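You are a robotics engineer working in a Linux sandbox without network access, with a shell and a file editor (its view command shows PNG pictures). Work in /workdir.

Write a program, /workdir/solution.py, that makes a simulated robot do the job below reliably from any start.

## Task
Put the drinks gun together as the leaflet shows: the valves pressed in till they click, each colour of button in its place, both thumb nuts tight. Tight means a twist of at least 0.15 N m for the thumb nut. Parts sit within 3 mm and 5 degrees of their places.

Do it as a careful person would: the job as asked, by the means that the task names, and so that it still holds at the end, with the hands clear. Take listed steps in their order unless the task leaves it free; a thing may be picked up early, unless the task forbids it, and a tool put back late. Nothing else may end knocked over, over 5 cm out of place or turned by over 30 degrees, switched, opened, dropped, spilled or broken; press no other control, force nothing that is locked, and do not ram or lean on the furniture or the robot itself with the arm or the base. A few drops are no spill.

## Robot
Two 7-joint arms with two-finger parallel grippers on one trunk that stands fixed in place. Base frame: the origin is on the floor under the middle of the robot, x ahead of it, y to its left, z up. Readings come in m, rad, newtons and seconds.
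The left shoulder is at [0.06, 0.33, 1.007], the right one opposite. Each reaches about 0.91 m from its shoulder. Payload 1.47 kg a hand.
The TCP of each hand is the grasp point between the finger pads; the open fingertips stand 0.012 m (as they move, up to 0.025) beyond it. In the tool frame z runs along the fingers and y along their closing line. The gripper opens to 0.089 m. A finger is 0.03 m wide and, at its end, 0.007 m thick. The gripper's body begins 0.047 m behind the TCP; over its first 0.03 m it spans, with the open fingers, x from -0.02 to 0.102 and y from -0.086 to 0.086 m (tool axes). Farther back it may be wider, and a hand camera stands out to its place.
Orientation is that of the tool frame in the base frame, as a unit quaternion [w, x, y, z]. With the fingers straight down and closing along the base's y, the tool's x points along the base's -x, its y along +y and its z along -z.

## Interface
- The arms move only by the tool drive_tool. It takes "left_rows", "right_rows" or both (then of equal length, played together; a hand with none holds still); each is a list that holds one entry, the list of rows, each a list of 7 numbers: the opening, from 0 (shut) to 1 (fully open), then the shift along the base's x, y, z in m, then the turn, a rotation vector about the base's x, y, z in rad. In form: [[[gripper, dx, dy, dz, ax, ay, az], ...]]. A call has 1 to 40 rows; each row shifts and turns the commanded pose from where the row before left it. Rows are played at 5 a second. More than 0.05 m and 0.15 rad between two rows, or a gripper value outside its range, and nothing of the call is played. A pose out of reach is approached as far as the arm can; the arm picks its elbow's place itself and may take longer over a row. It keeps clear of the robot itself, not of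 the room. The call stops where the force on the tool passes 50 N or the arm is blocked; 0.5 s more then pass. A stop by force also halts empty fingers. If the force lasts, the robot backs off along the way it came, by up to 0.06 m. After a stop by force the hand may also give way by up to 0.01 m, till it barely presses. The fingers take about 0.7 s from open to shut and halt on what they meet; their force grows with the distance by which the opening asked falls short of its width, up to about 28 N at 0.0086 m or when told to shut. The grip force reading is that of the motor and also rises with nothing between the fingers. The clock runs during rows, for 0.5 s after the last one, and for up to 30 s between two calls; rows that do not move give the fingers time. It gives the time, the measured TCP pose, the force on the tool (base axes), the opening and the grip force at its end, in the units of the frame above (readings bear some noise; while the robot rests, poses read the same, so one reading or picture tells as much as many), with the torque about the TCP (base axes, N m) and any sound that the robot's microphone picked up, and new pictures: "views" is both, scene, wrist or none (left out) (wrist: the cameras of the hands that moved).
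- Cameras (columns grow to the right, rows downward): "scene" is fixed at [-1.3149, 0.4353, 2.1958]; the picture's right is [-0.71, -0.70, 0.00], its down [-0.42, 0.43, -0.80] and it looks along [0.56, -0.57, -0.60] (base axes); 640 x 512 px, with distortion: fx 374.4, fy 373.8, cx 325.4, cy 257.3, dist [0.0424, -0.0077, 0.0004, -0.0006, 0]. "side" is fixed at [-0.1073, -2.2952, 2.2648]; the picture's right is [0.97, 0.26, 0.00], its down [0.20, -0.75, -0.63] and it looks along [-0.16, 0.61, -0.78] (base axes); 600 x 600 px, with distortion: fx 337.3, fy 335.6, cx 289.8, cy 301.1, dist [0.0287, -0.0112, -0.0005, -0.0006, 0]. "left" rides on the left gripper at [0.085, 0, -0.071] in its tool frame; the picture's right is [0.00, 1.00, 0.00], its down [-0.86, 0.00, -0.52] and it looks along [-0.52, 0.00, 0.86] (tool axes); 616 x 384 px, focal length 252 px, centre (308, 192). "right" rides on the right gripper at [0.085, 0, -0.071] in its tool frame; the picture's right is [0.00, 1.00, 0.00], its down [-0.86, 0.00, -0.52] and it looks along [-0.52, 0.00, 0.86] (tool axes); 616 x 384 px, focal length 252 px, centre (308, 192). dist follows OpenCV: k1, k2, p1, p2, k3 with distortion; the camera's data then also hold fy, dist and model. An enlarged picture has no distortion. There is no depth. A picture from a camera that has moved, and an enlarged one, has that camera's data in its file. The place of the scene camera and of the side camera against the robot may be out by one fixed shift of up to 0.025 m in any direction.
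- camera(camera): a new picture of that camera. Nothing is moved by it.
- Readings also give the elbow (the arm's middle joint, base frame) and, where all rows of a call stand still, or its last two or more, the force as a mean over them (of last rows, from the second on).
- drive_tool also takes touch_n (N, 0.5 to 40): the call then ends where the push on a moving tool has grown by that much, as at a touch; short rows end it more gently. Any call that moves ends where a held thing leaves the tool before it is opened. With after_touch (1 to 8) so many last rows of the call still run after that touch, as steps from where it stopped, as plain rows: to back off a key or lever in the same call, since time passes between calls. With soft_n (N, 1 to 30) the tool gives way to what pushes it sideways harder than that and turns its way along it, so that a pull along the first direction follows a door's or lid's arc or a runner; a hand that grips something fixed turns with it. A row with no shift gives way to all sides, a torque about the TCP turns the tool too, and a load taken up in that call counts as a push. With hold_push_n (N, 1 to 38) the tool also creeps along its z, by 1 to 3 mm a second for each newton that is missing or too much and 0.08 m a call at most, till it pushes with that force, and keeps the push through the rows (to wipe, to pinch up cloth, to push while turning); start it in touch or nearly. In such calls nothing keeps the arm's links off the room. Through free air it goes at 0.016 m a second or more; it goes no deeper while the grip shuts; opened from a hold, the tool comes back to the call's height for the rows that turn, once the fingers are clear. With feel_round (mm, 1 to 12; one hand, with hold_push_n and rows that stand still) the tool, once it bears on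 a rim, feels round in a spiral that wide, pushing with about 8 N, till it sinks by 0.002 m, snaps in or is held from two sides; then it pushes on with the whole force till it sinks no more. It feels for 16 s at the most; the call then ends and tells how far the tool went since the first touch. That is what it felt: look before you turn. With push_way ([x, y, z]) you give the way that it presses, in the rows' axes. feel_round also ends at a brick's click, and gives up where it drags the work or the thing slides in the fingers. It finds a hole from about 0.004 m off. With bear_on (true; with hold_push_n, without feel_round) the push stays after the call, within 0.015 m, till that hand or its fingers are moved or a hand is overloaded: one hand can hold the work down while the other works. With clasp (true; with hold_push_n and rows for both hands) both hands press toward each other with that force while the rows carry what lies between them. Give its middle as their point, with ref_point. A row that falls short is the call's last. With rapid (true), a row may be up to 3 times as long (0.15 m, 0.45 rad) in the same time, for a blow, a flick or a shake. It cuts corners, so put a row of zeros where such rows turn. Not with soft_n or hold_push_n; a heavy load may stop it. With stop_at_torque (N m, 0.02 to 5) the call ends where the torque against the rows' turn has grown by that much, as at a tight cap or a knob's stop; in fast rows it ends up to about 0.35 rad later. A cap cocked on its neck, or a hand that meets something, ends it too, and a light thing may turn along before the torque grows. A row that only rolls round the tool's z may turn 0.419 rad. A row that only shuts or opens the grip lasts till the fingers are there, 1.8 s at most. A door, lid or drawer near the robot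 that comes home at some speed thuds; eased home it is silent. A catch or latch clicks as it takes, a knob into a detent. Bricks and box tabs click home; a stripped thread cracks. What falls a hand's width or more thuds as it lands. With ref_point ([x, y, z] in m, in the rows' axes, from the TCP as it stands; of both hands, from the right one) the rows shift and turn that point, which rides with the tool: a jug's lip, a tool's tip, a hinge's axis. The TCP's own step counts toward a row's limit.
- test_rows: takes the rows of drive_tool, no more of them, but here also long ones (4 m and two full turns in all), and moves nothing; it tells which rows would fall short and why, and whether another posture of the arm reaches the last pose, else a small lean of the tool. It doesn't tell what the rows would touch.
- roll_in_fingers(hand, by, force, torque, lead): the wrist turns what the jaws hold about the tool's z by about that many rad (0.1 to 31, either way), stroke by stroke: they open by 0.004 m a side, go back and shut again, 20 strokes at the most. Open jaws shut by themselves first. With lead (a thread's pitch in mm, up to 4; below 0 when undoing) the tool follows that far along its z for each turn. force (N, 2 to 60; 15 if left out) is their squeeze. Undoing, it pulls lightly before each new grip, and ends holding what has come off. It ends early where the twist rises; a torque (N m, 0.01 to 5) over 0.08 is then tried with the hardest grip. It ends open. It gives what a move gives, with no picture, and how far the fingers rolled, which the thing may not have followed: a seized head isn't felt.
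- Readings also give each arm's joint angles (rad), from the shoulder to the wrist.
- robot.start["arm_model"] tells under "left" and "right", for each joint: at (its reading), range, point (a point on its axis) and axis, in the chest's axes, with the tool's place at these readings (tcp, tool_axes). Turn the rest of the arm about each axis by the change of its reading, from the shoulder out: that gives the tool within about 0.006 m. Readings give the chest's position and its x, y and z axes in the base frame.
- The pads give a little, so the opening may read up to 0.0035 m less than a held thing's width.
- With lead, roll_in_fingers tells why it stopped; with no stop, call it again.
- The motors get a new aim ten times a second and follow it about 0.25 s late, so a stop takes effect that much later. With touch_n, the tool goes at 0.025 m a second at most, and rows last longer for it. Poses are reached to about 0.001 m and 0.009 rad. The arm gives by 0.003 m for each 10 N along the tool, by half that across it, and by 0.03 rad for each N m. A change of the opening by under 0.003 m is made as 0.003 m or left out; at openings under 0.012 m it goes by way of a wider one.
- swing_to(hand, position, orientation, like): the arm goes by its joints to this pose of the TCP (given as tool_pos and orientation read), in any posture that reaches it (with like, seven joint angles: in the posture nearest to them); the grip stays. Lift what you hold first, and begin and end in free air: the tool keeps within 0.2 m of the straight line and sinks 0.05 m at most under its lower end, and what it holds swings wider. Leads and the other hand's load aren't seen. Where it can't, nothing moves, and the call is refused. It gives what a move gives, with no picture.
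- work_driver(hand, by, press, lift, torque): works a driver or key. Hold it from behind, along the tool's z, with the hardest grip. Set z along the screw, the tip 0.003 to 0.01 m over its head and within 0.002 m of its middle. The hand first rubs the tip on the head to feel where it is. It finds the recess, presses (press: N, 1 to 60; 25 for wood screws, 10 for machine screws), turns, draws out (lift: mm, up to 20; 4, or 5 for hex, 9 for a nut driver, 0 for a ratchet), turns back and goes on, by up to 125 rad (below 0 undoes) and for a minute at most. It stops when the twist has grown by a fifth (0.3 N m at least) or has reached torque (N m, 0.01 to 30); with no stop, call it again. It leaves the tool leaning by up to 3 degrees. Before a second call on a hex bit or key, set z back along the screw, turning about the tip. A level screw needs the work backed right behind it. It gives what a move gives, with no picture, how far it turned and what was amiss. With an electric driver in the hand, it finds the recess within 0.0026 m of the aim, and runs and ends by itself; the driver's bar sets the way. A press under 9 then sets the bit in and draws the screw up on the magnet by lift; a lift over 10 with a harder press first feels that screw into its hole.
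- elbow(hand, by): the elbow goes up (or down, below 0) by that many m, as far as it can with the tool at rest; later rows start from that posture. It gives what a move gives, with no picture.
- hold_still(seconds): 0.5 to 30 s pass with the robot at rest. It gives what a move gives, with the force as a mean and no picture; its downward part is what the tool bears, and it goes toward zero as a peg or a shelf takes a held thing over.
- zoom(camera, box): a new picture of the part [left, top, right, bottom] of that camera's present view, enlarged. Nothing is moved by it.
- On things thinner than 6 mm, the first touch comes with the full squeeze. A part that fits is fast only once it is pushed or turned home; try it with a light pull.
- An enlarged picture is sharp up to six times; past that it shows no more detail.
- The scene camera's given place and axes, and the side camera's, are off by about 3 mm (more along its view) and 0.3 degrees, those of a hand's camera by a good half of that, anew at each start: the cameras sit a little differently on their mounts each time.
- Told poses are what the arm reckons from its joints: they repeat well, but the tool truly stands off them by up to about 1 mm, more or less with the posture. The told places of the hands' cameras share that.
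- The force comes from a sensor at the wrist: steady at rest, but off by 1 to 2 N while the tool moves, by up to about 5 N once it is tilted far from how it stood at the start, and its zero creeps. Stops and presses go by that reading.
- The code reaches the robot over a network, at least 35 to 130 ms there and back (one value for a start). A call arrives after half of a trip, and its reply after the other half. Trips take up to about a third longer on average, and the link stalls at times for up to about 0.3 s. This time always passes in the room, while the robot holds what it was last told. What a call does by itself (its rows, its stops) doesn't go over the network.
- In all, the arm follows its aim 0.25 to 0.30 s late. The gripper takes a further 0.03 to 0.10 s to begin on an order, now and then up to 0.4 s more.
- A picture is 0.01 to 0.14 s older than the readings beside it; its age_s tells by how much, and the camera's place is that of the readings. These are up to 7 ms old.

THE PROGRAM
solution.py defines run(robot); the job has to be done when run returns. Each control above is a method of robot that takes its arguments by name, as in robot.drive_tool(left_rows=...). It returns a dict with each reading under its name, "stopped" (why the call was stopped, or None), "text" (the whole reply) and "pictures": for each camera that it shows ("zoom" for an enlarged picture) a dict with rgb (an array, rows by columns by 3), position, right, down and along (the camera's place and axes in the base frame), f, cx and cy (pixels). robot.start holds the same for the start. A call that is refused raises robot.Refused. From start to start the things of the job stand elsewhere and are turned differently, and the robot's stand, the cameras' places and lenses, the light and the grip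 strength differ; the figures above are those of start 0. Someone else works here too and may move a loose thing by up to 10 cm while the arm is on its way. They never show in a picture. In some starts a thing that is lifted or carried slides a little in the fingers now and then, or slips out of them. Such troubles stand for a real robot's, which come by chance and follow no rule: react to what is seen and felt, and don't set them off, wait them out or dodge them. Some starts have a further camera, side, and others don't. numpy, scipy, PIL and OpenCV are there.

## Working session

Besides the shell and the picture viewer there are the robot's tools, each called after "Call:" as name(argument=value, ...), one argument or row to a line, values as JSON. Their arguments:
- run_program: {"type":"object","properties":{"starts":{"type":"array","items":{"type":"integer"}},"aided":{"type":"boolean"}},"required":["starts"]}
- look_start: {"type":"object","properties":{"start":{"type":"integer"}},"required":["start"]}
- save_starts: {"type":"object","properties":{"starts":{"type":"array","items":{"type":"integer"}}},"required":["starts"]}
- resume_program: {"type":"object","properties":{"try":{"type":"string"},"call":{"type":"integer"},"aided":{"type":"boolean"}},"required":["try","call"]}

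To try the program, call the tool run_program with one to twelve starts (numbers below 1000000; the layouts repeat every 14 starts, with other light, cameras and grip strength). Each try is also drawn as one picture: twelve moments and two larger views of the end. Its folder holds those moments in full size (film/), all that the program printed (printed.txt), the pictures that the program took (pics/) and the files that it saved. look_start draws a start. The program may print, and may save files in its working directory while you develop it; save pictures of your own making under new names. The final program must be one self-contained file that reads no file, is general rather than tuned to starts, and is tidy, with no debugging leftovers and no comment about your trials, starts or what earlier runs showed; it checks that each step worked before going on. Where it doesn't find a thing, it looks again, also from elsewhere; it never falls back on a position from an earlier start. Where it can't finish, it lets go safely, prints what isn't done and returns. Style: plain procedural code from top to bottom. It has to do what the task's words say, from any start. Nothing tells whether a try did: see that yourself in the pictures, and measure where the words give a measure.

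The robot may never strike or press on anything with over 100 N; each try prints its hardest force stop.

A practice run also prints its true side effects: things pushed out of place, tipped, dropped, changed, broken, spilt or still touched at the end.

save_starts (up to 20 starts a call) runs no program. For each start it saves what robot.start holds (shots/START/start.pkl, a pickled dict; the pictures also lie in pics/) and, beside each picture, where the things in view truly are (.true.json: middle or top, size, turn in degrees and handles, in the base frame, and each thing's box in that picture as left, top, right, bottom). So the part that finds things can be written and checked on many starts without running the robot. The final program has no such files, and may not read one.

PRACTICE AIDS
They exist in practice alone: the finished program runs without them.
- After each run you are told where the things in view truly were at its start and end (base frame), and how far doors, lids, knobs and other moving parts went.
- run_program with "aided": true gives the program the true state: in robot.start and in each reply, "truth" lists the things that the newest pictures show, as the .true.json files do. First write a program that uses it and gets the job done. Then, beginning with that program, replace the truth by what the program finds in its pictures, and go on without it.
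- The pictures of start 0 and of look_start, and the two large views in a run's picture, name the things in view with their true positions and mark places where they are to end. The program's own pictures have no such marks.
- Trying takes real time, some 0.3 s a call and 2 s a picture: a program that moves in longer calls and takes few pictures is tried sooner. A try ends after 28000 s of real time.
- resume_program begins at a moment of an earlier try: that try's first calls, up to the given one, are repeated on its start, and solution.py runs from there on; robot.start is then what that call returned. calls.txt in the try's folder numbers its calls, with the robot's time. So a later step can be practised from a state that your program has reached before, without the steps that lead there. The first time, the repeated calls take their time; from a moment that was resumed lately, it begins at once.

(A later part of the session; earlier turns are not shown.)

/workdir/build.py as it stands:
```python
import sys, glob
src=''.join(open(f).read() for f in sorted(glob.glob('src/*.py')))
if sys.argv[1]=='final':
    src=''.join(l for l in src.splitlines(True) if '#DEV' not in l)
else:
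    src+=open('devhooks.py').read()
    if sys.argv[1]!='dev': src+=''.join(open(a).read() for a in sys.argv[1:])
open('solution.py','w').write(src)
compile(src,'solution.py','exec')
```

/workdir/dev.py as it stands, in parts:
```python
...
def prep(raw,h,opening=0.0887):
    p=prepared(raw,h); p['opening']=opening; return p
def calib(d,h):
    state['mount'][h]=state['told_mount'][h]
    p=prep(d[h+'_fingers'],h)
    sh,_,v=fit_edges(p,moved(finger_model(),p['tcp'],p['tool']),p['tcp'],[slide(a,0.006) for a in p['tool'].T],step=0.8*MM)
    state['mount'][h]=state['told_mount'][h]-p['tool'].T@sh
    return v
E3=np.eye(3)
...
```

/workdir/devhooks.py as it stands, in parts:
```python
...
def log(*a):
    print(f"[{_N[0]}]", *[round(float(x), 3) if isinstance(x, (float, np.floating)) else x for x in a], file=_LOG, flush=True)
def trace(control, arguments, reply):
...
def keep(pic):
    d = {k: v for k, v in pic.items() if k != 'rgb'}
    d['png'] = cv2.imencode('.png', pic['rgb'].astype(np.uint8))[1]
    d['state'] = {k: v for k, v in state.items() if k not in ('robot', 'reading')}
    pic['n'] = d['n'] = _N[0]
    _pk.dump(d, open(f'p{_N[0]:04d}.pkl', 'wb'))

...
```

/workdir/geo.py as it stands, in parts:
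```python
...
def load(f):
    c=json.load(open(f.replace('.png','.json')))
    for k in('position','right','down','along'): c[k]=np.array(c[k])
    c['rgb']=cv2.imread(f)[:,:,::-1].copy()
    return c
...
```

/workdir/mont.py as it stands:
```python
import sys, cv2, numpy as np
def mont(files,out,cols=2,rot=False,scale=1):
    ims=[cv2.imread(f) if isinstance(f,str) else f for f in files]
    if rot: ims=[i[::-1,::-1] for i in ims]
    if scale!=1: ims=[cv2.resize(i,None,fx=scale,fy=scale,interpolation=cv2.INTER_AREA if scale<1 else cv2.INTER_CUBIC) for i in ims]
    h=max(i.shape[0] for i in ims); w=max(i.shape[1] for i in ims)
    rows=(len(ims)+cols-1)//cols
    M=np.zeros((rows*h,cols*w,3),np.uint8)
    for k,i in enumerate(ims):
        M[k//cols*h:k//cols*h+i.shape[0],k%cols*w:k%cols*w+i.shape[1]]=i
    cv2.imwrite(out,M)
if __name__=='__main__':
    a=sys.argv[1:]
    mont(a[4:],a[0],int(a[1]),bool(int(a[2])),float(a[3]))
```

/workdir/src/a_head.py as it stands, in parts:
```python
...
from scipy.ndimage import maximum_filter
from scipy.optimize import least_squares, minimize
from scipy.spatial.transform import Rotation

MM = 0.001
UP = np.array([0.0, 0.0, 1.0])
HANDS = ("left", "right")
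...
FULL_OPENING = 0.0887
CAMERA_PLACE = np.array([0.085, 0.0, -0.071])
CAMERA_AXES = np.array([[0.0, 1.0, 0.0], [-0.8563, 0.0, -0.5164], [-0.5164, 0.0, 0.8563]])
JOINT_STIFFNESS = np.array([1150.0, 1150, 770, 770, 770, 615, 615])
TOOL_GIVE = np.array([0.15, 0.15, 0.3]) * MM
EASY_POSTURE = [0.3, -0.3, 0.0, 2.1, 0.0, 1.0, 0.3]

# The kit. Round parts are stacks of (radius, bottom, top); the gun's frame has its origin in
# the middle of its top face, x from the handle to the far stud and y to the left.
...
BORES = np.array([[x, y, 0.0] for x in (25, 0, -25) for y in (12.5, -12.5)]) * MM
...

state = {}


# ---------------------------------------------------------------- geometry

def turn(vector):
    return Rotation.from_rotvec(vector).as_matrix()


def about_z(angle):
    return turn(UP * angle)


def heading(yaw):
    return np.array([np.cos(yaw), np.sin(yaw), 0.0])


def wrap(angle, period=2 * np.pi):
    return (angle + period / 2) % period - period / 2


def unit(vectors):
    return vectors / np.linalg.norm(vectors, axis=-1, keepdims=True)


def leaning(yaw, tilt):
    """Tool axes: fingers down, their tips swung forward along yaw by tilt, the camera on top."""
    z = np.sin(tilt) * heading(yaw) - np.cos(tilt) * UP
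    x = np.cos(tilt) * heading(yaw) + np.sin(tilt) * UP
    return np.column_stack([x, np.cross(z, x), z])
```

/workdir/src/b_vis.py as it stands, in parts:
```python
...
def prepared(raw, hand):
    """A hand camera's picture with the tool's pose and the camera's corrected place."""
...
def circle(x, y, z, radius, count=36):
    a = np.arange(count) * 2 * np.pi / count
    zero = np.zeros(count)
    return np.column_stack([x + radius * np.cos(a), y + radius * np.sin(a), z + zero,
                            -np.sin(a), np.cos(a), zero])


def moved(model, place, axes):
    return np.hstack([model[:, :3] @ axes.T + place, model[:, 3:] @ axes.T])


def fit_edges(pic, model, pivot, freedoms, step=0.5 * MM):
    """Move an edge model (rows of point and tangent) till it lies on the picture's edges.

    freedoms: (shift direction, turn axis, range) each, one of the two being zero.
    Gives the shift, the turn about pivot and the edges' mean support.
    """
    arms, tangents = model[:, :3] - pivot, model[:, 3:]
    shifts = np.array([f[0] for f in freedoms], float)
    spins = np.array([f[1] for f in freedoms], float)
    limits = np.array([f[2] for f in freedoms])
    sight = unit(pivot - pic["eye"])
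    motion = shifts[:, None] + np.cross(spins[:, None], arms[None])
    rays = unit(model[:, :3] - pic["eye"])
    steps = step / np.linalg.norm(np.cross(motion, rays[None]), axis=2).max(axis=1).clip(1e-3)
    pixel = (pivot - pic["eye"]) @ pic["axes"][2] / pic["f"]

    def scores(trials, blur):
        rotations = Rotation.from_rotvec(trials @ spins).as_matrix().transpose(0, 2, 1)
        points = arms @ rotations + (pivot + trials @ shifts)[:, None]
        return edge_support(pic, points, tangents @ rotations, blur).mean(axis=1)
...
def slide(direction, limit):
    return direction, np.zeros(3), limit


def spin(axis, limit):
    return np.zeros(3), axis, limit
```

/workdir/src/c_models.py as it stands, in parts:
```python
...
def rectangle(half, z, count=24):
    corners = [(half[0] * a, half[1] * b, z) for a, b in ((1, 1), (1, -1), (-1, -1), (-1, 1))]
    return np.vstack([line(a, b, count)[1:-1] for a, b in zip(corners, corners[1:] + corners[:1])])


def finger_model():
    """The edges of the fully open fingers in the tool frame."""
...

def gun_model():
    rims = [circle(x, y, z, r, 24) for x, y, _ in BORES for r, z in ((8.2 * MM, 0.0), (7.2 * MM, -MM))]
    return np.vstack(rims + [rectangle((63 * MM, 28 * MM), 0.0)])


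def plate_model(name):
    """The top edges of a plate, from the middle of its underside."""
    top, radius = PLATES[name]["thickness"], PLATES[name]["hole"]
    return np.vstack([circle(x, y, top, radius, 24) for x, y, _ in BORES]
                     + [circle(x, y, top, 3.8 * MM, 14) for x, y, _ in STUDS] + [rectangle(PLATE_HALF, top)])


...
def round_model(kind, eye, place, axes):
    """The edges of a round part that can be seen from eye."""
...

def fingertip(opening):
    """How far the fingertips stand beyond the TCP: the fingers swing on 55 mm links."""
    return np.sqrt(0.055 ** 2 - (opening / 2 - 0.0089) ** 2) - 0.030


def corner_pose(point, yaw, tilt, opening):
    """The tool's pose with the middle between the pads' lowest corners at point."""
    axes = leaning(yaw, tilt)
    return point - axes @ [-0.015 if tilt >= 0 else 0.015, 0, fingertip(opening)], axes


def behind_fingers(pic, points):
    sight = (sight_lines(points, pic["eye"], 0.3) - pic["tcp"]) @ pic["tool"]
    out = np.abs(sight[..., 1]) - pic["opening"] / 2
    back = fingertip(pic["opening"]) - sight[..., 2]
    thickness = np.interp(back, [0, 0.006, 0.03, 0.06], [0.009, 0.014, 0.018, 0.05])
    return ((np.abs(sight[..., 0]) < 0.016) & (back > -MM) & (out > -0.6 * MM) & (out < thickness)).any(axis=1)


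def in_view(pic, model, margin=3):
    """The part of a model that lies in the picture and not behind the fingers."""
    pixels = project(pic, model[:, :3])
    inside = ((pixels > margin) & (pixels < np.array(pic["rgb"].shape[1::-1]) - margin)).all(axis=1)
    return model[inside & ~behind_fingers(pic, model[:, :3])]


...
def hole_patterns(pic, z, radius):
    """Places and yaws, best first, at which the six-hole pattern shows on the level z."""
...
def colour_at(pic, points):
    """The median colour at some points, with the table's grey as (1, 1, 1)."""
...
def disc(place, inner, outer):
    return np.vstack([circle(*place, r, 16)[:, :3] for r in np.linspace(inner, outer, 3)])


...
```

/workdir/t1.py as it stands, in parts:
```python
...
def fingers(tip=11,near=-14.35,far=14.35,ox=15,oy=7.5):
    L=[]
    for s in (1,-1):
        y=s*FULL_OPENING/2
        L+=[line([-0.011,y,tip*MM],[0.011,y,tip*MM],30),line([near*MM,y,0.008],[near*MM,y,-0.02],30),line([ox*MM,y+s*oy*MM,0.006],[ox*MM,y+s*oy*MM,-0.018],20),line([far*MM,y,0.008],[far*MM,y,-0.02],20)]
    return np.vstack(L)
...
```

View /workdir/pics/m.png

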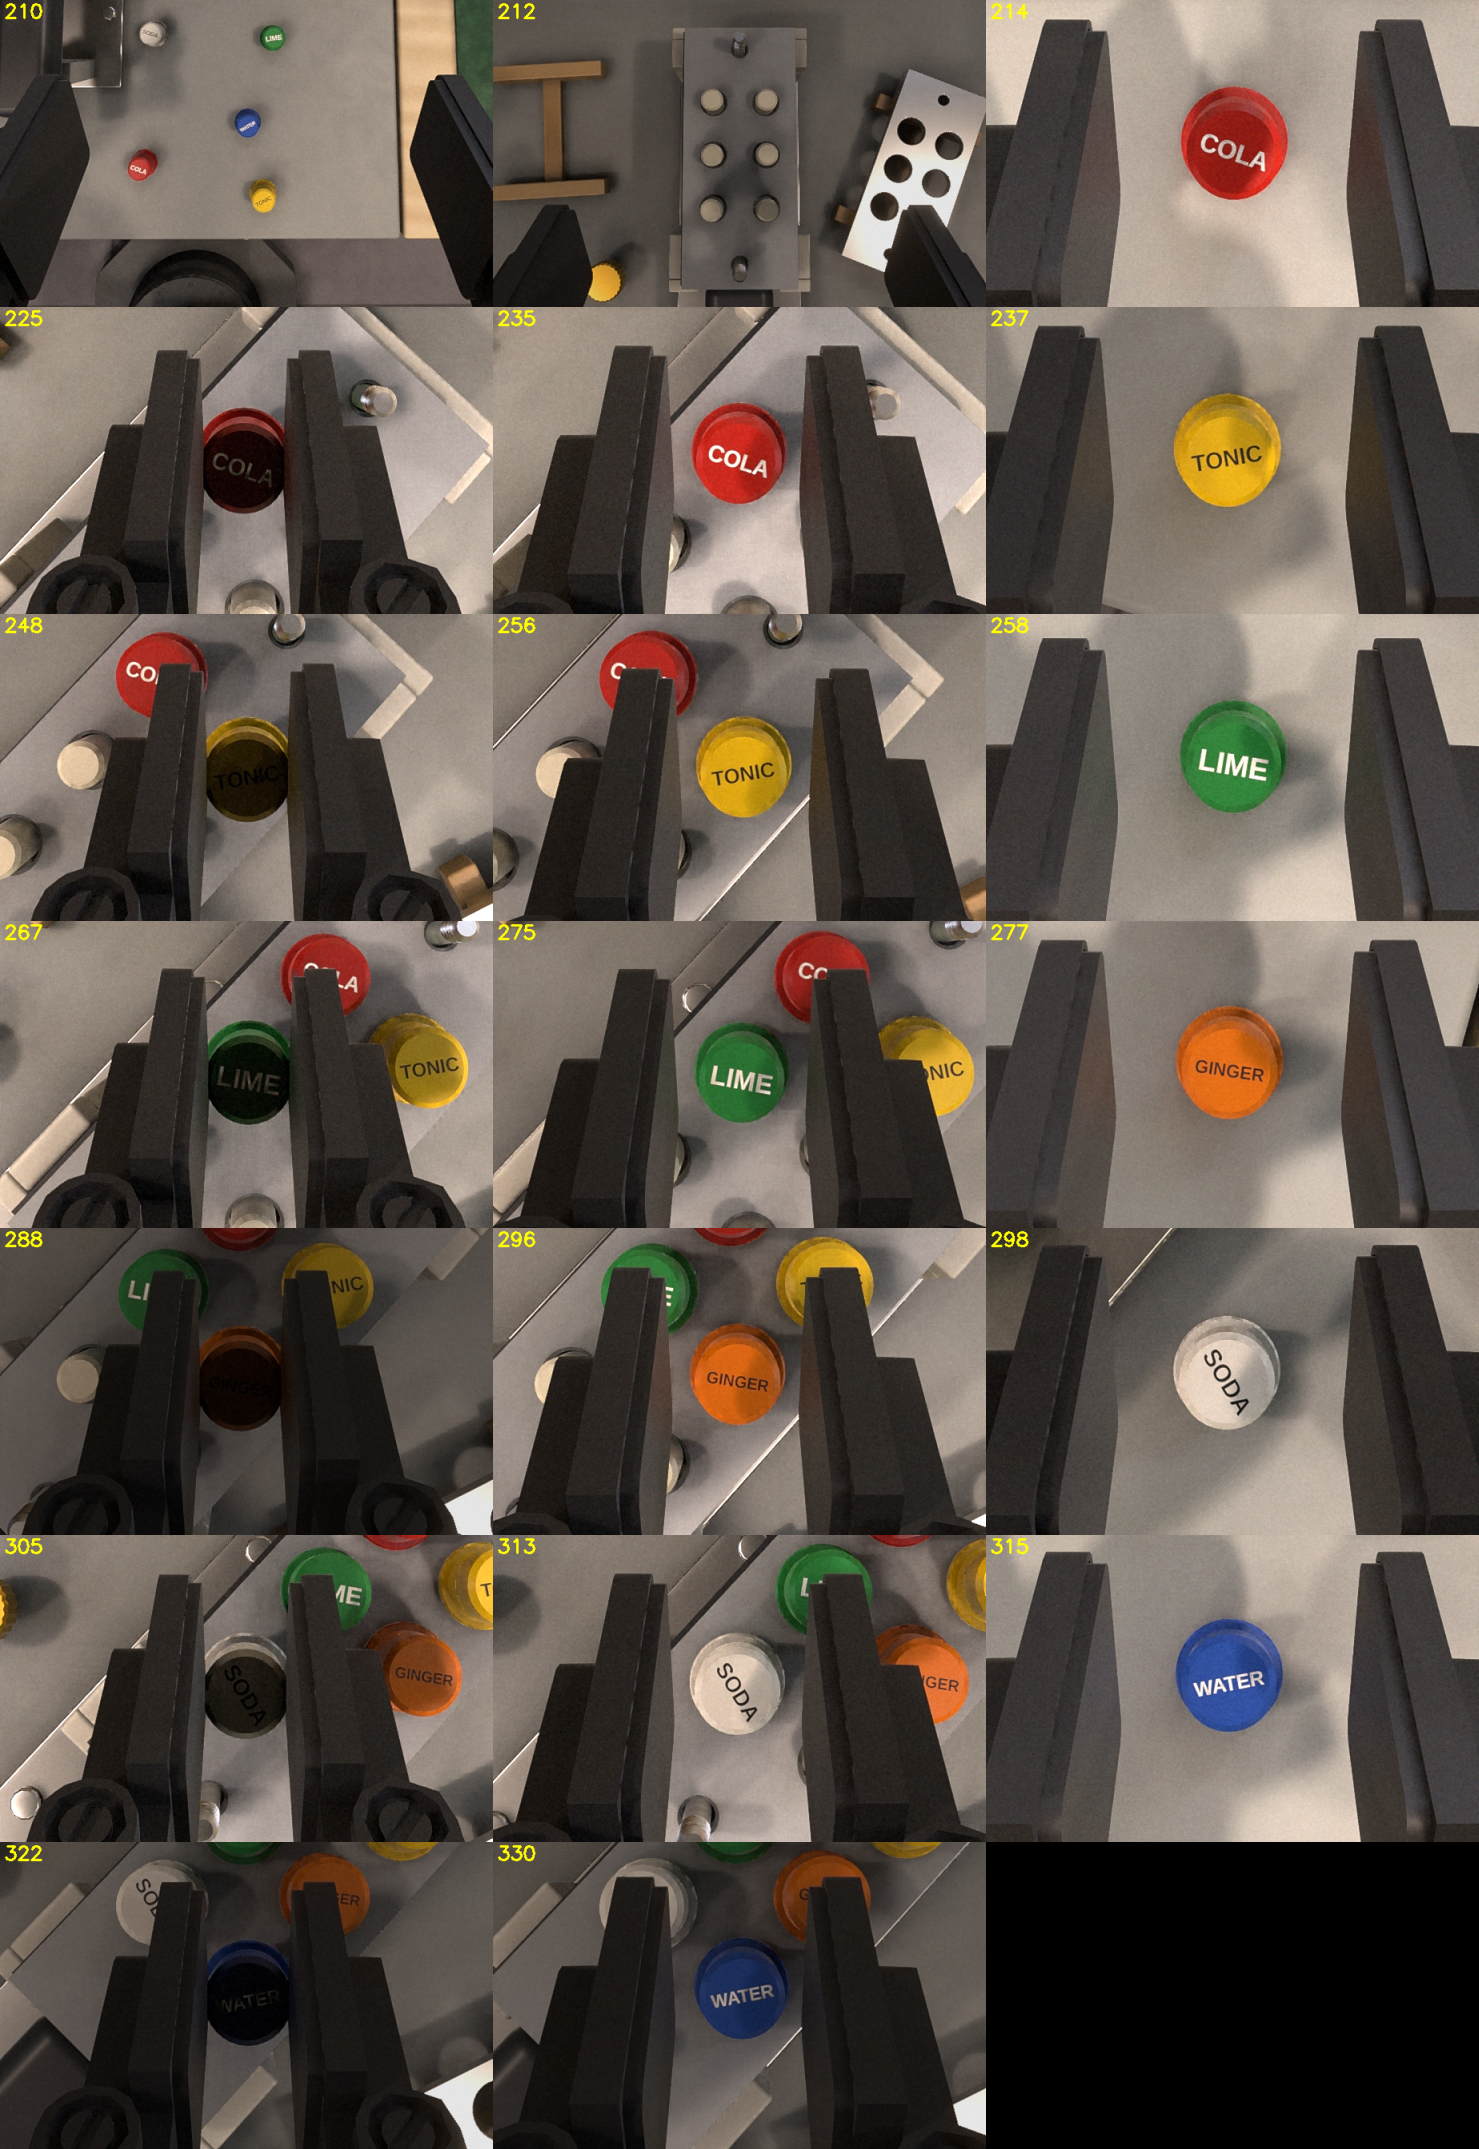

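```bash
cd /workdir && cat > t7.py <<'E'
from dev import *
# how the gun's height comes out with different edge models
def holes(): return np.vstack([circle(x, y, z, r, 24) for x, y, _ in BORES for r, z in ((8.2*MM, 0.0), (7.2*MM, -MM))])
for s in [1,2,3,4,5,6,7,8,9,10,11]:
    d=pickle.load(open(f'data/s{s}.pkl','rb')); out=[]
    for h in HANDS:
        v=calib(d,h); p=prep(d[h+'_gun'],h); G=np.array([0.755,0.015,0.8035])
        for m in (holes(),gun_model(),np.vstack([holes(),rectangle((62.5*MM,27.5*MM),0)]),rectangle((63*MM,28*MM),0)):
            sh,R,sc=fit_edges(p,in_view(p,moved(m,G,E3)),G,[slide(E3[0],0.004),slide(E3[1],0.004),slide(E3[2],0.005),spin(UP,0.03)])
            out.append(f"{sh[2]*1000:5.1f}({sc:.2f})")
        out.append(str(sh[:2]*1000)+' |')
    print(s,*out)
E
time python3 t7.py
```

```text
1  -2.5(0.74)  -3.3(0.73)  -1.7(0.72)  -3.3(0.74) [0.82 0.93] |  -1.9(0.77)  -2.7(0.77)  -1.6(0.75)  -1.8(0.78) [ 0.21 -0.32] |
2  -2.0(0.74)  -2.6(0.74)  -1.1(0.72)  -1.4(0.79) [1.18 0.08] |  -1.0(0.75)  -1.8(0.75)  -0.6(0.74)  -1.0(0.79) [1.   0.04] |
3  -0.6(0.74)  -2.4(0.74)  -0.3(0.73)  -1.2(0.79) [ 0.56 -0.53] |  -1.9(0.71)  -3.3(0.71)  -1.5(0.70)  -3.4(0.74) [-0.07 -0.23] |
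4  -2.3(0.72)  -2.5(0.73)  -1.0(0.71)  -1.0(0.76) [ 1.25 -0.12] |  -0.9(0.77)  -1.4(0.76)  -0.1(0.75)  -1.7(0.76) [0.13 1.73] |
5  -2.4(0.76)  -3.0(0.76)  -1.6(0.74)  -1.7(0.82) [ 0.92 -0.52] |  -3.6(0.75)  -2.3(0.75)  -1.1(0.73)  -2.3(0.80) [0.04 0.52] |
6  -1.0(0.74)  -1.3(0.74)   0.5(0.73)   1.0(0.85) [1.08 0.37] |  -4.7(0.75)  -4.2(0.75)  -0.5(0.73)  -1.7(0.82) [ 0.55 -0.2 ] |
7  -2.2(0.78)  -2.8(0.78)  -1.4(0.77)  -1.5(0.79) [ 0.7  -0.69] |  -2.4(0.72)  -2.3(0.72)  -1.1(0.71)  -1.1(0.73) [ 0.89 -0.23] |
8   0.6(0.78)  -0.7(0.78)   1.0(0.77)  -1.0(0.81) [ 0.49 -1.04] |  -0.3(0.73)  -2.8(0.73)  -0.9(0.72)  -2.7(0.76) [-0.35 -0.36] |
9  -1.8(0.76)  -2.1(0.76)  -1.1(0.74)  -2.3(0.79) [0.18 0.28] |  -2.5(0.76)  -3.3(0.75)  -2.1(0.74)  -4.0(0.77) [-0.69 -0.11] |
10  -2.0(0.76)  -1.4(0.76)  -0.1(0.76)  -1.6(0.84) [ 0.64 -0.47] |  -3.9(0.75)  -4.3(0.75)  -1.4(0.74)  -2.8(0.81) [ 0.27 -0.8 ] |
11  -1.8(0.80)  -2.3(0.79)  -0.8(0.78)  -1.5(0.81) [0.12 0.08] |  -2.3(0.79)  -3.2(0.78)  -1.3(0.77)  -2.0(0.79) [0.22 0.09] |
real	2m7.319s
user	1m54.833s
sys	0m14.847s
```

```bash
cd /workdir && cp -r src src_old && python3 - <<'E'
import re
s=open('src/a_head.py').read()
s=s.replace("from scipy.optimize import least_squares, minimize\n","")
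a=s.index("# The kit."); b=s.index("state = {}")
s=s[:a]+'''# The kit. Round parts are stacks of (radius, bottom, top). The gun's frame has its origin in
# the middle of its top face, x from the handle to the far stud and y to the left.
USUAL_TABLE_HEIGHT = 0.73
GUN_HEIGHT = 73.5 * MM
GUN_BLOCKS = np.array([[0, 63, 28, 0], [0, 70, 35, -10], [-118, 56, 18, 0], [-191, 17, 12, -3],
                       [-48, 119, 41, -65]]) * MM  # middle x, half length, half width, top
STACKS = {"valve": np.array([[7.0, 0, 16], [5.0, 16, 31]]) * MM,
          "button": np.array([[9.5, 0, 1.5], [8.0, 1.5, 17]]) * MM,
          "nut": np.array([[6.7, 0, 11], [11.5, 11, 22]]) * MM}
PLATES = {"retainer": {"thickness": 5 * MM, "hole": 5.9 * MM},
          "face plate": {"thickness": 10 * MM, "hole": 9.0 * MM}}
PLATE_HALF = np.array([62.0, 27.0]) * MM
REST_HEIGHT = 12 * MM
VALVE_IN_RACK = 4 * MM
BORES = np.array([[x, y, 0.0] for x in (25, 0, -25) for y in (12.5, -12.5)]) * MM
LEAFLET_COLOURS = ("red", "yellow", "green", "orange", "white", "blue")
STUDS = np.array([[51.0, 0, 0], [-51.0, 0, 0]]) * MM
STUD_HEIGHT = 25 * MM
SEAT_HEIGHTS = {"valve": -15.5 * MM, "retainer": 0.0, "button": 7 * MM, "face plate": 5 * MM, "nut": 15.5 * MM}

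# How each part is held: how high over its foot the pads' lowest corners lie and how far behind
# its middle, its width there, and the openings for taking it and for letting it go.
GRIPS = {kind: dict(zip(("height", "behind", "width", "take", "release"), np.array(values) * MM))
         for kind, values in {"valve": (18.5, 2, 10, 24, 14), "button": (8, 1, 16, 29, 20),
                              "nut": (12, 1, 23, 36, 29), "retainer": (-3, 4, 54, 64, 60),
                              "face plate": (-2, 4, 54, 64, 60)}.items()}

'''+s[b:]
s=s.replace('''state = {}
''','''state = {}


class Trouble(Exception):
    """A step did not work out; the caller looks again and tries anew."""
''')
s=s.replace('''def wrap(''','''def yaw_of(axes):
    """The heading of a level frame, or of a tool whose closing line is level."""
    return np.arctan2(-axes[0, 1], axes[1, 1])


def wrap(''')
s=s.replace('''def leaning(''','''def raised(pose, height):
    return pose[0] + height * UP, pose[1]


def on_gun(points):
    """Points of the gun's frame in the base frame."""
    return state["gun"][0] + np.asarray(points) @ state["gun"][1].T


def table_height():
    return state["gun"][0][2] - GUN_HEIGHT


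def leaning(''')
open('src/a_head.py','w').write(s)

s=open('src/b_vis.py').read()
s=s.replace('''    sight = unit(pivot - pic["eye"])\n''','')
open('src/b_vis.py','w').write(s)

s=open('src/c_models.py').read()
a=s.index("def gun_model"); b=s.index("def plate_model")
s=s[:a]+'''def work_model():
    """The edges of the gun, as far as it is built, that show from above and have no play."""
    built = [kind for kind, _ in state["built"]]
    edges = [] if "retainer" in built else [rectangle((62.5 * MM, 27.5 * MM), 0.0)]
    for index, (x, y, _) in enumerate(BORES):
        kind = "button" if index < built.count("button") else "valve" if index < built.count("valve") else None
        if kind:
            radius, _, top = STACKS[kind][-1] + [0, 0, SEAT_HEIGHTS[kind]]
            edges += [circle(x, y, top, radius - MM, 24), circle(x, y, top - MM, radius, 24)]
        else:
            edges += [circle(x, y, 0.0, 8.2 * MM, 24), circle(x, y, -MM, 7.2 * MM, 24)]
    return np.vstack(edges)


'''+s[b:]
s=s.replace('''def fingertip(''','''def part_model(kind, eye, place, axes):
    return moved(plate_model(kind), place, axes) if kind in PLATES else round_model(kind, eye, place, axes)


def part_height(kind):
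    return PLATES[kind]["thickness"] if kind in PLATES else STACKS[kind][-1, 2]


def fingertip(''')
s=s.replace('''def behind_fingers(pic, points):''','''def behind_fingers(pic, points, filled):''')
s=s.replace('''    return ((np.abs(sight[..., 0]) < 0.016) & (back > -MM) & (out > -0.6 * MM) & (out < thickness)).any(axis=1)''',
'''    solid = (filled | (out > -0.6 * MM)) & (out < thickness)
    return (solid & (np.abs(sight[..., 0]) < 0.016) & (back > -MM)).any(axis=1)''')
s=s.replace('''def in_view(pic, model, margin=3):
    """The part of a model that lies in the picture and not behind the fingers."""''','''def in_view(pic, model, filled=False):
    """The part of a model that is in the picture and not behind the fingers, or what fills them."""''')
s=s.replace('''(pixels > margin) & (pixels < np.array(pic["rgb"].shape[1::-1]) - margin)''','''(pixels > 3) & (pixels < np.array(pic["rgb"].shape[1::-1]) - 3)''')
s=s.replace('''behind_fingers(pic, model[:, :3])]''','''behind_fingers(pic, model[:, :3], filled)]''')
open('src/c_models.py','w').write(s)
E
cat > src/d_motion.py <<'E'


# ---------------------------------------------------------------- moving and looking

def call(control, **arguments):
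    try:
        reply = getattr(state["robot"], control)(**arguments)
    except state["robot"].Refused as refusal:
        raise Trouble(f"{control} was refused: {refusal}") from refusal
    if "left_tool_pos" in reply:
        state["reading"] = reply
    trace(control, arguments, reply)  #DEV
    return reply


def reading(hand, name):
    return np.array(state["reading"][f"{hand}_{name}"])


def pose(hand):
    return reading(hand, "tool_pos"), Rotation.from_quat(np.roll(reading(hand, "orientation"), -1)).as_matrix()


def row(hand, shift=(0, 0, 0), rotation=(0, 0, 0)):
    return [float(v) for v in (np.clip(state["jaws"][hand] / FULL_OPENING, 0, 1), *shift, *rotation)]


def rows_through(hand, poses, pace, turn_pace=0.12):
    rows = []
    for (p0, a0), (p1, a1) in zip([state["aim"][hand]] + list(poses), poses):
        rotation = Rotation.from_matrix(a1 @ a0.T).as_rotvec()
        count = int(max(1, np.ceil(np.linalg.norm(p1 - p0) / pace), np.ceil(np.linalg.norm(rotation) / turn_pace)))
        rows += [row(hand, (p1 - p0) / count, rotation / count)] * count
    return rows


def play(hand, rows, **options):
    """Play rows and keep count of the commanded pose, which is finer than the motors' steps."""
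    track = [state["aim"][hand]]
    reply = call("drive_tool", **{f"{hand}_rows": [rows]}, **options)
    for step in np.repeat(np.array(rows) / 10, 10, axis=0):
        track.append((track[-1][0] + step[1:4], turn(step[4:]) @ track[-1][1]))
    place, axes = pose(hand)
    if "on the row's line" in reply["text"]:
        track.append(min(track, key=lambda p: np.linalg.norm(p[0] - place) + 0.01 * np.linalg.norm(p[1] - axes)))
    elif reply["stopped"] or "out of reach" in reply["text"]:
        track.append((place, axes))
    state["aim"][hand] = track[-1]
    if "left the tool" in (reply["stopped"] or ""):
        raise Trouble("the part slipped out of the fingers")
    return reply


def go(hand, *poses, pace=0.04, settle=0, **options):
    """Move through poses. Gives why the move was stopped, or None."""
    rows = rows_through(hand, poses, pace) + [row(hand)] * settle
    for first in range(0, len(rows), 40):
        stopped = play(hand, rows[first:first + 40], **options)["stopped"]
        if stopped:
            return stopped
    return None


def move(hand, *poses, **options):
    """Move through free air."""
    stopped = go(hand, *poses, **options)
    if stopped or np.linalg.norm(pose(hand)[0] - poses[-1][0]) > 8 * MM:
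        raise Trouble(f"the {hand} hand did not get where it was sent ({stopped or 'out of reach'})")


def settle_at(hand, target):
    """Go to a pose in free air and correct what the motors' coarse steps leave over."""
    move(hand, target, pace=0.01, settle=1)
    miss = (target[0] - pose(hand)[0]) * [1, 1, 0]
    if np.linalg.norm(miss) > 0.7 * MM:
        play(hand, [row(hand, 0.6 * miss), row(hand)])


def lift(hand, height, pace=0.01):
    move(hand, raised(state["aim"][hand], height), pace=pace)


def feel_down(hand, depth, touch=3.0, pace=1.5 * MM):
    """Sink straight down till the hand touches something. Gives whether it did."""
    state["rest_force"][hand] = reading(hand, "contact_force")
    return bool(go(hand, raised(state["aim"][hand], -depth), pace=pace, touch_n=touch))


def set_jaws(hand, opening):
    state["jaws"][hand] = opening
    play(hand, [row(hand)])
    return float(reading(hand, "opening"))


def give(hand):
    """How the tool's pose yields to a force and a torque on it, as a 6 x 6 matrix."""
    model = state["arm_model"][hand]
    axes, origin, joints = np.array(state["reading"]["chest axes"]).T, np.zeros(3), []
    for point, axis, start, angle in zip(model["point"], model["axis"], model["at"], reading(hand, "joint angles")):
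        point, axis = axes @ point + origin, axes @ unit(np.array(axis))
        joints.append((point, axis))
        step = turn(axis * (angle - start))
        axes, origin = step @ axes, step @ (origin - point) + point
    tcp = axes @ model["tcp"] + origin
    jacobian = np.array([[*np.cross(axis, tcp - point), *axis] for point, axis in joints]).T
    matrix = jacobian / JOINT_STIFFNESS @ jacobian.T
    tool = pose(hand)[1]
    matrix[:3, :3] += tool * TOOL_GIVE @ tool.T
    return matrix


def force(hand):
    return reading(hand, "contact_force") - state["rest_force"][hand]


def bear_down(hand, push):
    """Lean on what the hand touches with this force, straight down. Gives the reply."""
    step = give(hand)[:, :3] @ (force(hand) - push * UP)
    return play(hand, [row(hand, step[:3] / 2, step[3:] / 2)] * 2 + [row(hand)] * 2)


def look(hand, point=None, span=None):
    """A picture from a hand; with a point, enlarged so that it is about span high there."""
    if point is None:
        raw = call("camera", camera=hand)["pictures"][hand]
    else:
        place, axes = pose(hand)
        seen = CAMERA_AXES @ ((point - place) @ axes - state["mount"][hand])
        centre, f = state["lens"][hand]
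        half = centre * np.clip(f * span / (2 * centre[1] * max(seen[2], 0.02)), 1 / 6, 1)
        middle = np.clip(centre + f * seen[:2] / max(seen[2], 0.02), half, 2 * centre - half)
        box = [float(v) for v in (*(middle - half), *(middle + half))]
        raw = call("zoom", camera=hand, box=box)["pictures"]["zoom"]
    pic = prepared(raw, hand)
    pic["opening"] = float(reading(hand, "opening"))
    keep(pic)  #DEV
    return pic


def calibrate_camera(hand):
    """Find how the camera sits on its mount from the outline of the open fingers."""
    pic = look(hand, pose(hand)[0], 0.075)
    shift, _, support = fit_edges(pic, moved(finger_model(), pic["tcp"], pic["tool"]), pic["tcp"],
                                  [slide(axis, 6 * MM) for axis in pic["tool"].T], step=0.8 * MM)
    if support > 0.55:
        state["mount"][hand] = state["mount"][hand] - shift @ pic["tool"]
        state["calibrated"].add(hand)
    log("mount", hand, state["mount"][hand] / MM, support)  #DEV


def begin(robot):
    state.clear()
    state.update(robot=robot, reading=robot.start, arm_model=robot.start["arm_model"], calibrated=set(),
                 rest_force={}, aim={}, jaws={}, told_mount={}, mount={}, lens={}, shoulder={},
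                 working=None, gun=None, built=[], loose=[], fixtures=[])
    for hand in HANDS:
        raw = robot.start["pictures"][hand]
        axes = np.array([raw["right"], raw["down"], raw["along"]]).T @ CAMERA_AXES
        state["told_mount"][hand] = state["mount"][hand] = (raw["position"] - pose(hand)[0]) @ axes
        state["lens"][hand] = np.array([raw["cx"], raw["cy"]]), raw["f"]
        state["jaws"][hand], state["aim"][hand] = FULL_OPENING, pose(hand)
        state["shoulder"][hand] = robot.start["chest position"] + (
            np.array(robot.start["arm_model"][hand]["point"][0]) @ robot.start["chest axes"])
E
cat > src/e_plan.py <<'E'


# ---------------------------------------------------------------- room and reach

def hand_points(opening):
    """Points on the hand's outline, in the tool frame."""
    tip, points = fingertip(opening), []
    outline = [(x, 0.0) for x in np.arange(-15, 16, 3.0)] + [(x, b) for x in (-15, 15) for b in np.arange(3, 76, 4.0)]
    for x, back in outline:
        thickness = np.interp(back, [0, 6, 30, 45, 61, 76], [7.5, 12, 16, 34, 42, 38])
        points += [(x * MM, side * (opening / 2 + out * MM), tip - back * MM)
                   for side in (1, -1) for out in (0, thickness / 2, thickness)]
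    points += [(x, y, z) for x in np.linspace(-0.02, 0.102, 9) for y in (-0.035, 0, 0.035) for z in (-0.047, -0.1)]
    rings = [circle(0, 0, z, radius, 16)[:, :3] for radius, z in ((0.04, -0.085), (0.05, -0.13), (0.052, -0.19))]
    return np.vstack([points] + rings)


def block(place, yaw, half, top, radius=0.0):
    """An obstacle that stands on the table: a box with its upright edges rounded by radius."""
    return [place[0], place[1], yaw, half[0], half[1], radius, top]


def part_blocks(kind, place, axes):
    if kind in PLATES:
        return [block(place, yaw_of(axes), PLATE_HALF, place[2] + part_height(kind))]
    lean = np.hypot(*axes[:2, 2])
    return [block(place + axes[:, 2] * (bottom + top) / 2, np.arctan2(axes[1, 2], axes[0, 2]),
                  (lean * (top - bottom) / 2, 0), place[2] + max(axes[2, 2] * bottom, axes[2, 2] * top) + lean * radius,
                  radius) for radius, bottom, top in STACKS[kind]]


def obstacles(without=None):
    """The table with all that is known to stand on it, but for one loose part."""
    if state["gun"] is None:
        return np.array([block((0, 0), 0, (9, 9), USUAL_TABLE_HEIGHT + 0.12)])
    (_, _, level), axes = state["gun"]
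    blocks = [block((0, 0), 0, (9, 9), table_height())] + state["fixtures"]
    blocks += [block(on_gun([x, 0, 0]), yaw_of(axes), half, level + top) for x, *half, top in GUN_BLOCKS]
    blocks += [block(stud, 0, (0, 0), level + STUD_HEIGHT, 3 * MM) for stud in on_gun(STUDS)]
    for kind, seat in state["built"]:
        blocks += part_blocks(kind, on_gun(seat), axes)
    for part in state["loose"]:
        if part is not without:
            blocks += part_blocks(part["kind"], *part["pose"])
    return np.array(blocks)


def surroundings():
    """What stands round the kit is not mapped, so the hands had better stay high there."""
    return np.array([block(on_gun([x, y, 0]), yaw_of(state["gun"][1]), (0.3, 0.3), table_height() + 0.08)
                     for x, y in ((0.1, 0.57), (0.1, -0.57), (0.4, 0))])


def gaps(points, blocks):
    """How far each point is from each block; below zero inside it."""
    x, y, yaw, half_x, half_y, radius, top = blocks.T
    dx, dy = points[:, :1] - x, points[:, 1:2] - y
    along = np.abs(dx * np.cos(yaw) + dy * np.sin(yaw)) - half_x
    across = np.abs(dy * np.cos(yaw) - dx * np.sin(yaw)) - half_y
    beside = np.hypot(along.clip(0), across.clip(0)) + np.maximum(along, across).clip(None, 0) - radius
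    above = points[:, 2:] - top
    return np.hypot(beside.clip(0), above.clip(0)) + np.maximum(beside, above).clip(None, 0)


def room(points, target, blocks):
    """The least gap between the blocks and points that ride with the tool."""
    return gaps(target[0] + points @ target[1].T, blocks).min()


def spare_reach(hand, target):
    wrist = target[0] - 0.247 * target[1][:, 2] - state["shoulder"][hand]
    along = wrist @ target[1][:, 2]
    return 0.64 - np.hypot(along, np.sqrt(wrist @ wrist - along ** 2) - 0.076)


def twist(hand, target):
    """How far the hand heads away from the line from its shoulder."""
    offset = target[0] - state["shoulder"][hand]
    return wrap(yaw_of(target[1]) - np.arctan2(offset[1], offset[0]))


def pose_cost(hand, target, points, blocks, height=0.04):
    """How awkward it is to come straight down to a pose from this height; infinite if it can't be done."""
    reach = min(spare_reach(hand, target), spare_reach(hand, raised(target, height)))
    if reach < 3 * MM or abs(twist(hand, target)) > 1.6:
        return np.inf
    gap = room(points, target, blocks)
    if gap < 0.2 * MM:
        return np.inf
    outside = np.clip(-room(points, target, surroundings()) / (3 * MM), 0, 8)
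    return (max(0, 2.5 - gap / (2 * MM)) ** 2 + max(0, 1.5 - reach / 0.02) ** 2 + outside
            + 0.7 * twist(hand, target) ** 2)


def reachable(hand, poses):
    reply = call("test_rows", **{f"{hand}_rows": [rows_through(hand, poses, 0.2, 0.6)]})
    return "every row is in reach" in reply["text"]


def between(a, b, share):
    return a[0] + share * (b[0] - a[0]), turn(share * Rotation.from_matrix(b[1] @ a[1].T).as_rotvec()) @ a[1]


def travel(hand, goal, load=None):
    """Go to a pose by the lowest simple path that clears everything; load is points of a held part."""
    start, blocks = state["aim"][hand], obstacles()
    if state["gun"] is not None:
        blocks = np.vstack([blocks, surroundings()])
    points = np.vstack([hand_points(state["jaws"][hand] if load is None else reading(hand, "opening"))]
                       + ([] if load is None else [load]))
    needed = min(18 * MM, 0.9 * room(points, start, blocks), 0.9 * room(points, goal, blocks))

    def via(share, level):
        place, axes = between(start, goal, share)
        return np.append(place[:2], level), axes

    low = max(start[0][2], goal[0][2])
    high = max(low, blocks[:, -1].max() + 0.085)
    paths = [[goal]] + [[via(share, low), goal] for share in (0.7, 0.4, 0.0)]
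    paths += [[via(a, level), via(b, level), goal] for level in (low, (low + high) / 2, high)
              for a, b in ((0.3, 0.7), (0.0, 0.7), (0.3, 1.0), (0.0, 1.0))]
    for path in paths:
        steps = [between(a, b, share) for a, b in zip([start] + path, path)
                 for share in np.linspace(0, 1, 3 + int(np.linalg.norm(b[0] - a[0]) / 0.012))]
        if all(room(points, step, blocks) >= needed for step in steps):
            break
    move(hand, *path, pace=0.04 if load is None else 0.03, settle=2)


def park(hand):
    """Take a hand up and back beside the trunk, elbow up and the wrist in the middle of its range."""
    state["jaws"][hand] = FULL_OPENING
    shoulder = state["shoulder"][hand]
    place, axes = shoulder + [0.3, 0.15 * shoulder[1], 0.03], leaning(0, 0.5)
    now = state["aim"][hand]
    if now[0][2] < place[2] - 0.08:
        go(hand, (np.append(now[0][:2] + 0.2 * (place - now[0])[:2], place[2] - 0.06), now[1]))
    call("swing_to", hand=hand, position=[float(v) for v in place], like=EASY_POSTURE,
         orientation=[float(v) for v in np.roll(Rotation.from_matrix(axes).as_quat(), 1)])
    state["aim"][hand] = pose(hand)


def use(hand):
    """One hand works at a time; the other one waits out of its way."""
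    if state["working"] not in (None, hand):
        park(state["working"])
    state["working"] = hand
E
cat > src/f_search.py <<'E'


# ---------------------------------------------------------------- looking round

def look_down(point, height, yaw, hand=None):
    """Bring a camera with open fingers over a point, so that it looks straight down. Gives the hand."""
    options = []
    for candidate, back, swivel in itertools.product([hand] if hand else HANDS, (0.05, 0.09, 0.14), (0, 0.4, -0.4)):
        axes = leaning(yaw + swivel, 0.54 + (back - 0.05) / height)
        target = point - back * heading(yaw + swivel) + height * UP - axes @ CAMERA_PLACE, axes
        reach = spare_reach(candidate, target)
        if reach > 0.01:
            cost = 10 * back + abs(swivel) + 0.3 * abs(twist(candidate, target)) + (candidate != state["working"])
            options.append((cost, candidate, target))
    if not options:
        raise Trouble("a place to look at is out of reach")
    _, hand, target = min(options, key=lambda option: option[0])
    use(hand)
    state["jaws"][hand] = FULL_OPENING
    travel(hand, target)
    if hand not in state["calibrated"]:
        calibrate_camera(hand)
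    return hand


def measure_gun(pic, filled=False, freedoms=(3 * MM, 0.02)):
    """Correct the gun's place from a picture; it has some play in its stand. Gives whether it showed."""
    place, axes = state["gun"]
    model = in_view(pic, moved(work_model(), place, axes), filled)
    if len(model) < 60:
        return False
    shift, rotation, support = fit_edges(pic, model, place, [slide(axes[:, 0], freedoms[0]),
                                                             slide(axes[:, 1], freedoms[0]), spin(UP, freedoms[1])])
    log("gun", shift / MM, yaw_of(rotation), support, len(model), (place + shift) / MM)  #DEV
    if support > 0.4:
        state["gun"] = place + shift, rotation @ axes
    return support > 0.4


def gun_at(place, yaw):
    """Take a near look at a hole pattern. Gives the gun's pose if that is what it is."""
    yaw = wrap(yaw - np.arctan2(place[1], place[0]), np.pi) + np.arctan2(place[1], place[0])
    hand = look_down(place, 0.22, yaw)
    pic = look(hand, place, 0.22)
    model = in_view(pic, moved(work_model(), place, about_z(yaw)))
    shift, rotation, support = fit_edges(pic, model, place, [slide(axis, 9 * MM) for axis in np.eye(3)]
                                         + [spin(UP, 0.05)], step=1.2 * MM)
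    place, axes = place + shift, rotation @ about_z(yaw)
    ends = [colour_at(pic, disc(place + way * 0.085 * axes[:, 0], MM, 0.01)).mean() for way in (-1, 1)]
    log("gun_at", place / MM, np.degrees(yaw_of(axes)), support, np.array(ends))  #DEV
    if support < 0.55 or min(ends) > 0.8:
        return None
    return place, axes @ about_z(np.pi * np.argmin(ends))


def find_gun():
    """Search the space before the robot for the gun's six bores, first where the hands point."""
    middle = pose("left")[0] + pose("right")[0]
    ahead = np.arctan2(middle[1], middle[0])
    for hand in HANDS:
        park(hand)
    for swivel, distance in itertools.product((0, 0.5, -0.5, 1.0, -1.0), (0.68, 0.5)):
        point = distance * heading(ahead + swivel) + (USUAL_TABLE_HEIGHT + GUN_HEIGHT) * UP
        pic = look(look_down(point, 0.27, ahead + swivel))
        patterns = hole_patterns(pic, point[2], 7.8 * MM)
        log("patterns", [(round(s, 2), np.round(p, 3)) for s, p, _ in patterns])  #DEV
        for _, place, yaw in [pattern for pattern in patterns if pattern[0] > 0.4][:2]:
            state["gun"] = gun_at(place, yaw)
            if state["gun"] is not None:
                return
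    raise Trouble("the gun was not found")


def feel_gun_height():
    """Touch the gun between its bores: that tells its height, and the table's, better than a picture."""
    hand, (place, axes) = state["working"], state["gun"]
    target = corner_pose(on_gun([12.5 * MM, 0, 0]), yaw_of(axes), 0.66, 0.0)
    state["jaws"][hand] = 0.0
    move(hand, raised(target, 0.045), raised(target, 8 * MM), settle=1)
    if not feel_down(hand, 18 * MM):
        raise Trouble("the gun is not where it was seen")
    state["gun"] = place + (pose(hand)[0][2] - target[0][2]) * UP, axes
    log("gun height", state["gun"][0][2] / MM)  #DEV
    lift(hand, 0.05, pace=0.025)


def survey_pictures():
    for x, y in ((-0.015, 0.125), (-0.195, 0.125), (-0.195, -0.125), (-0.015, -0.125)):
        point = on_gun([x, y, -GUN_HEIGHT])
        yield look(look_down(point, 0.3, yaw_of(state["gun"][1])), point, 0.26)
E
cat > x10.py <<'E'
def run(robot):
    begin(robot); find_gun(); feel_gun_height()
    for p in survey_pictures(): pass
    r=robot.camera(camera='scene'); _pk.dump(r.get('truth'),open('truth.pkl','wb'))
    use('right'); h=look_down(state['gun'][0],0.2,yaw_of(state['gun'][1]),'right' if state['gun'][0][1]<0.3 else 'left')
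    measure_gun(look(h,state['gun'][0],0.15)); park(h)
E
python3 build.py x10.py
```

```text
(no output)
```

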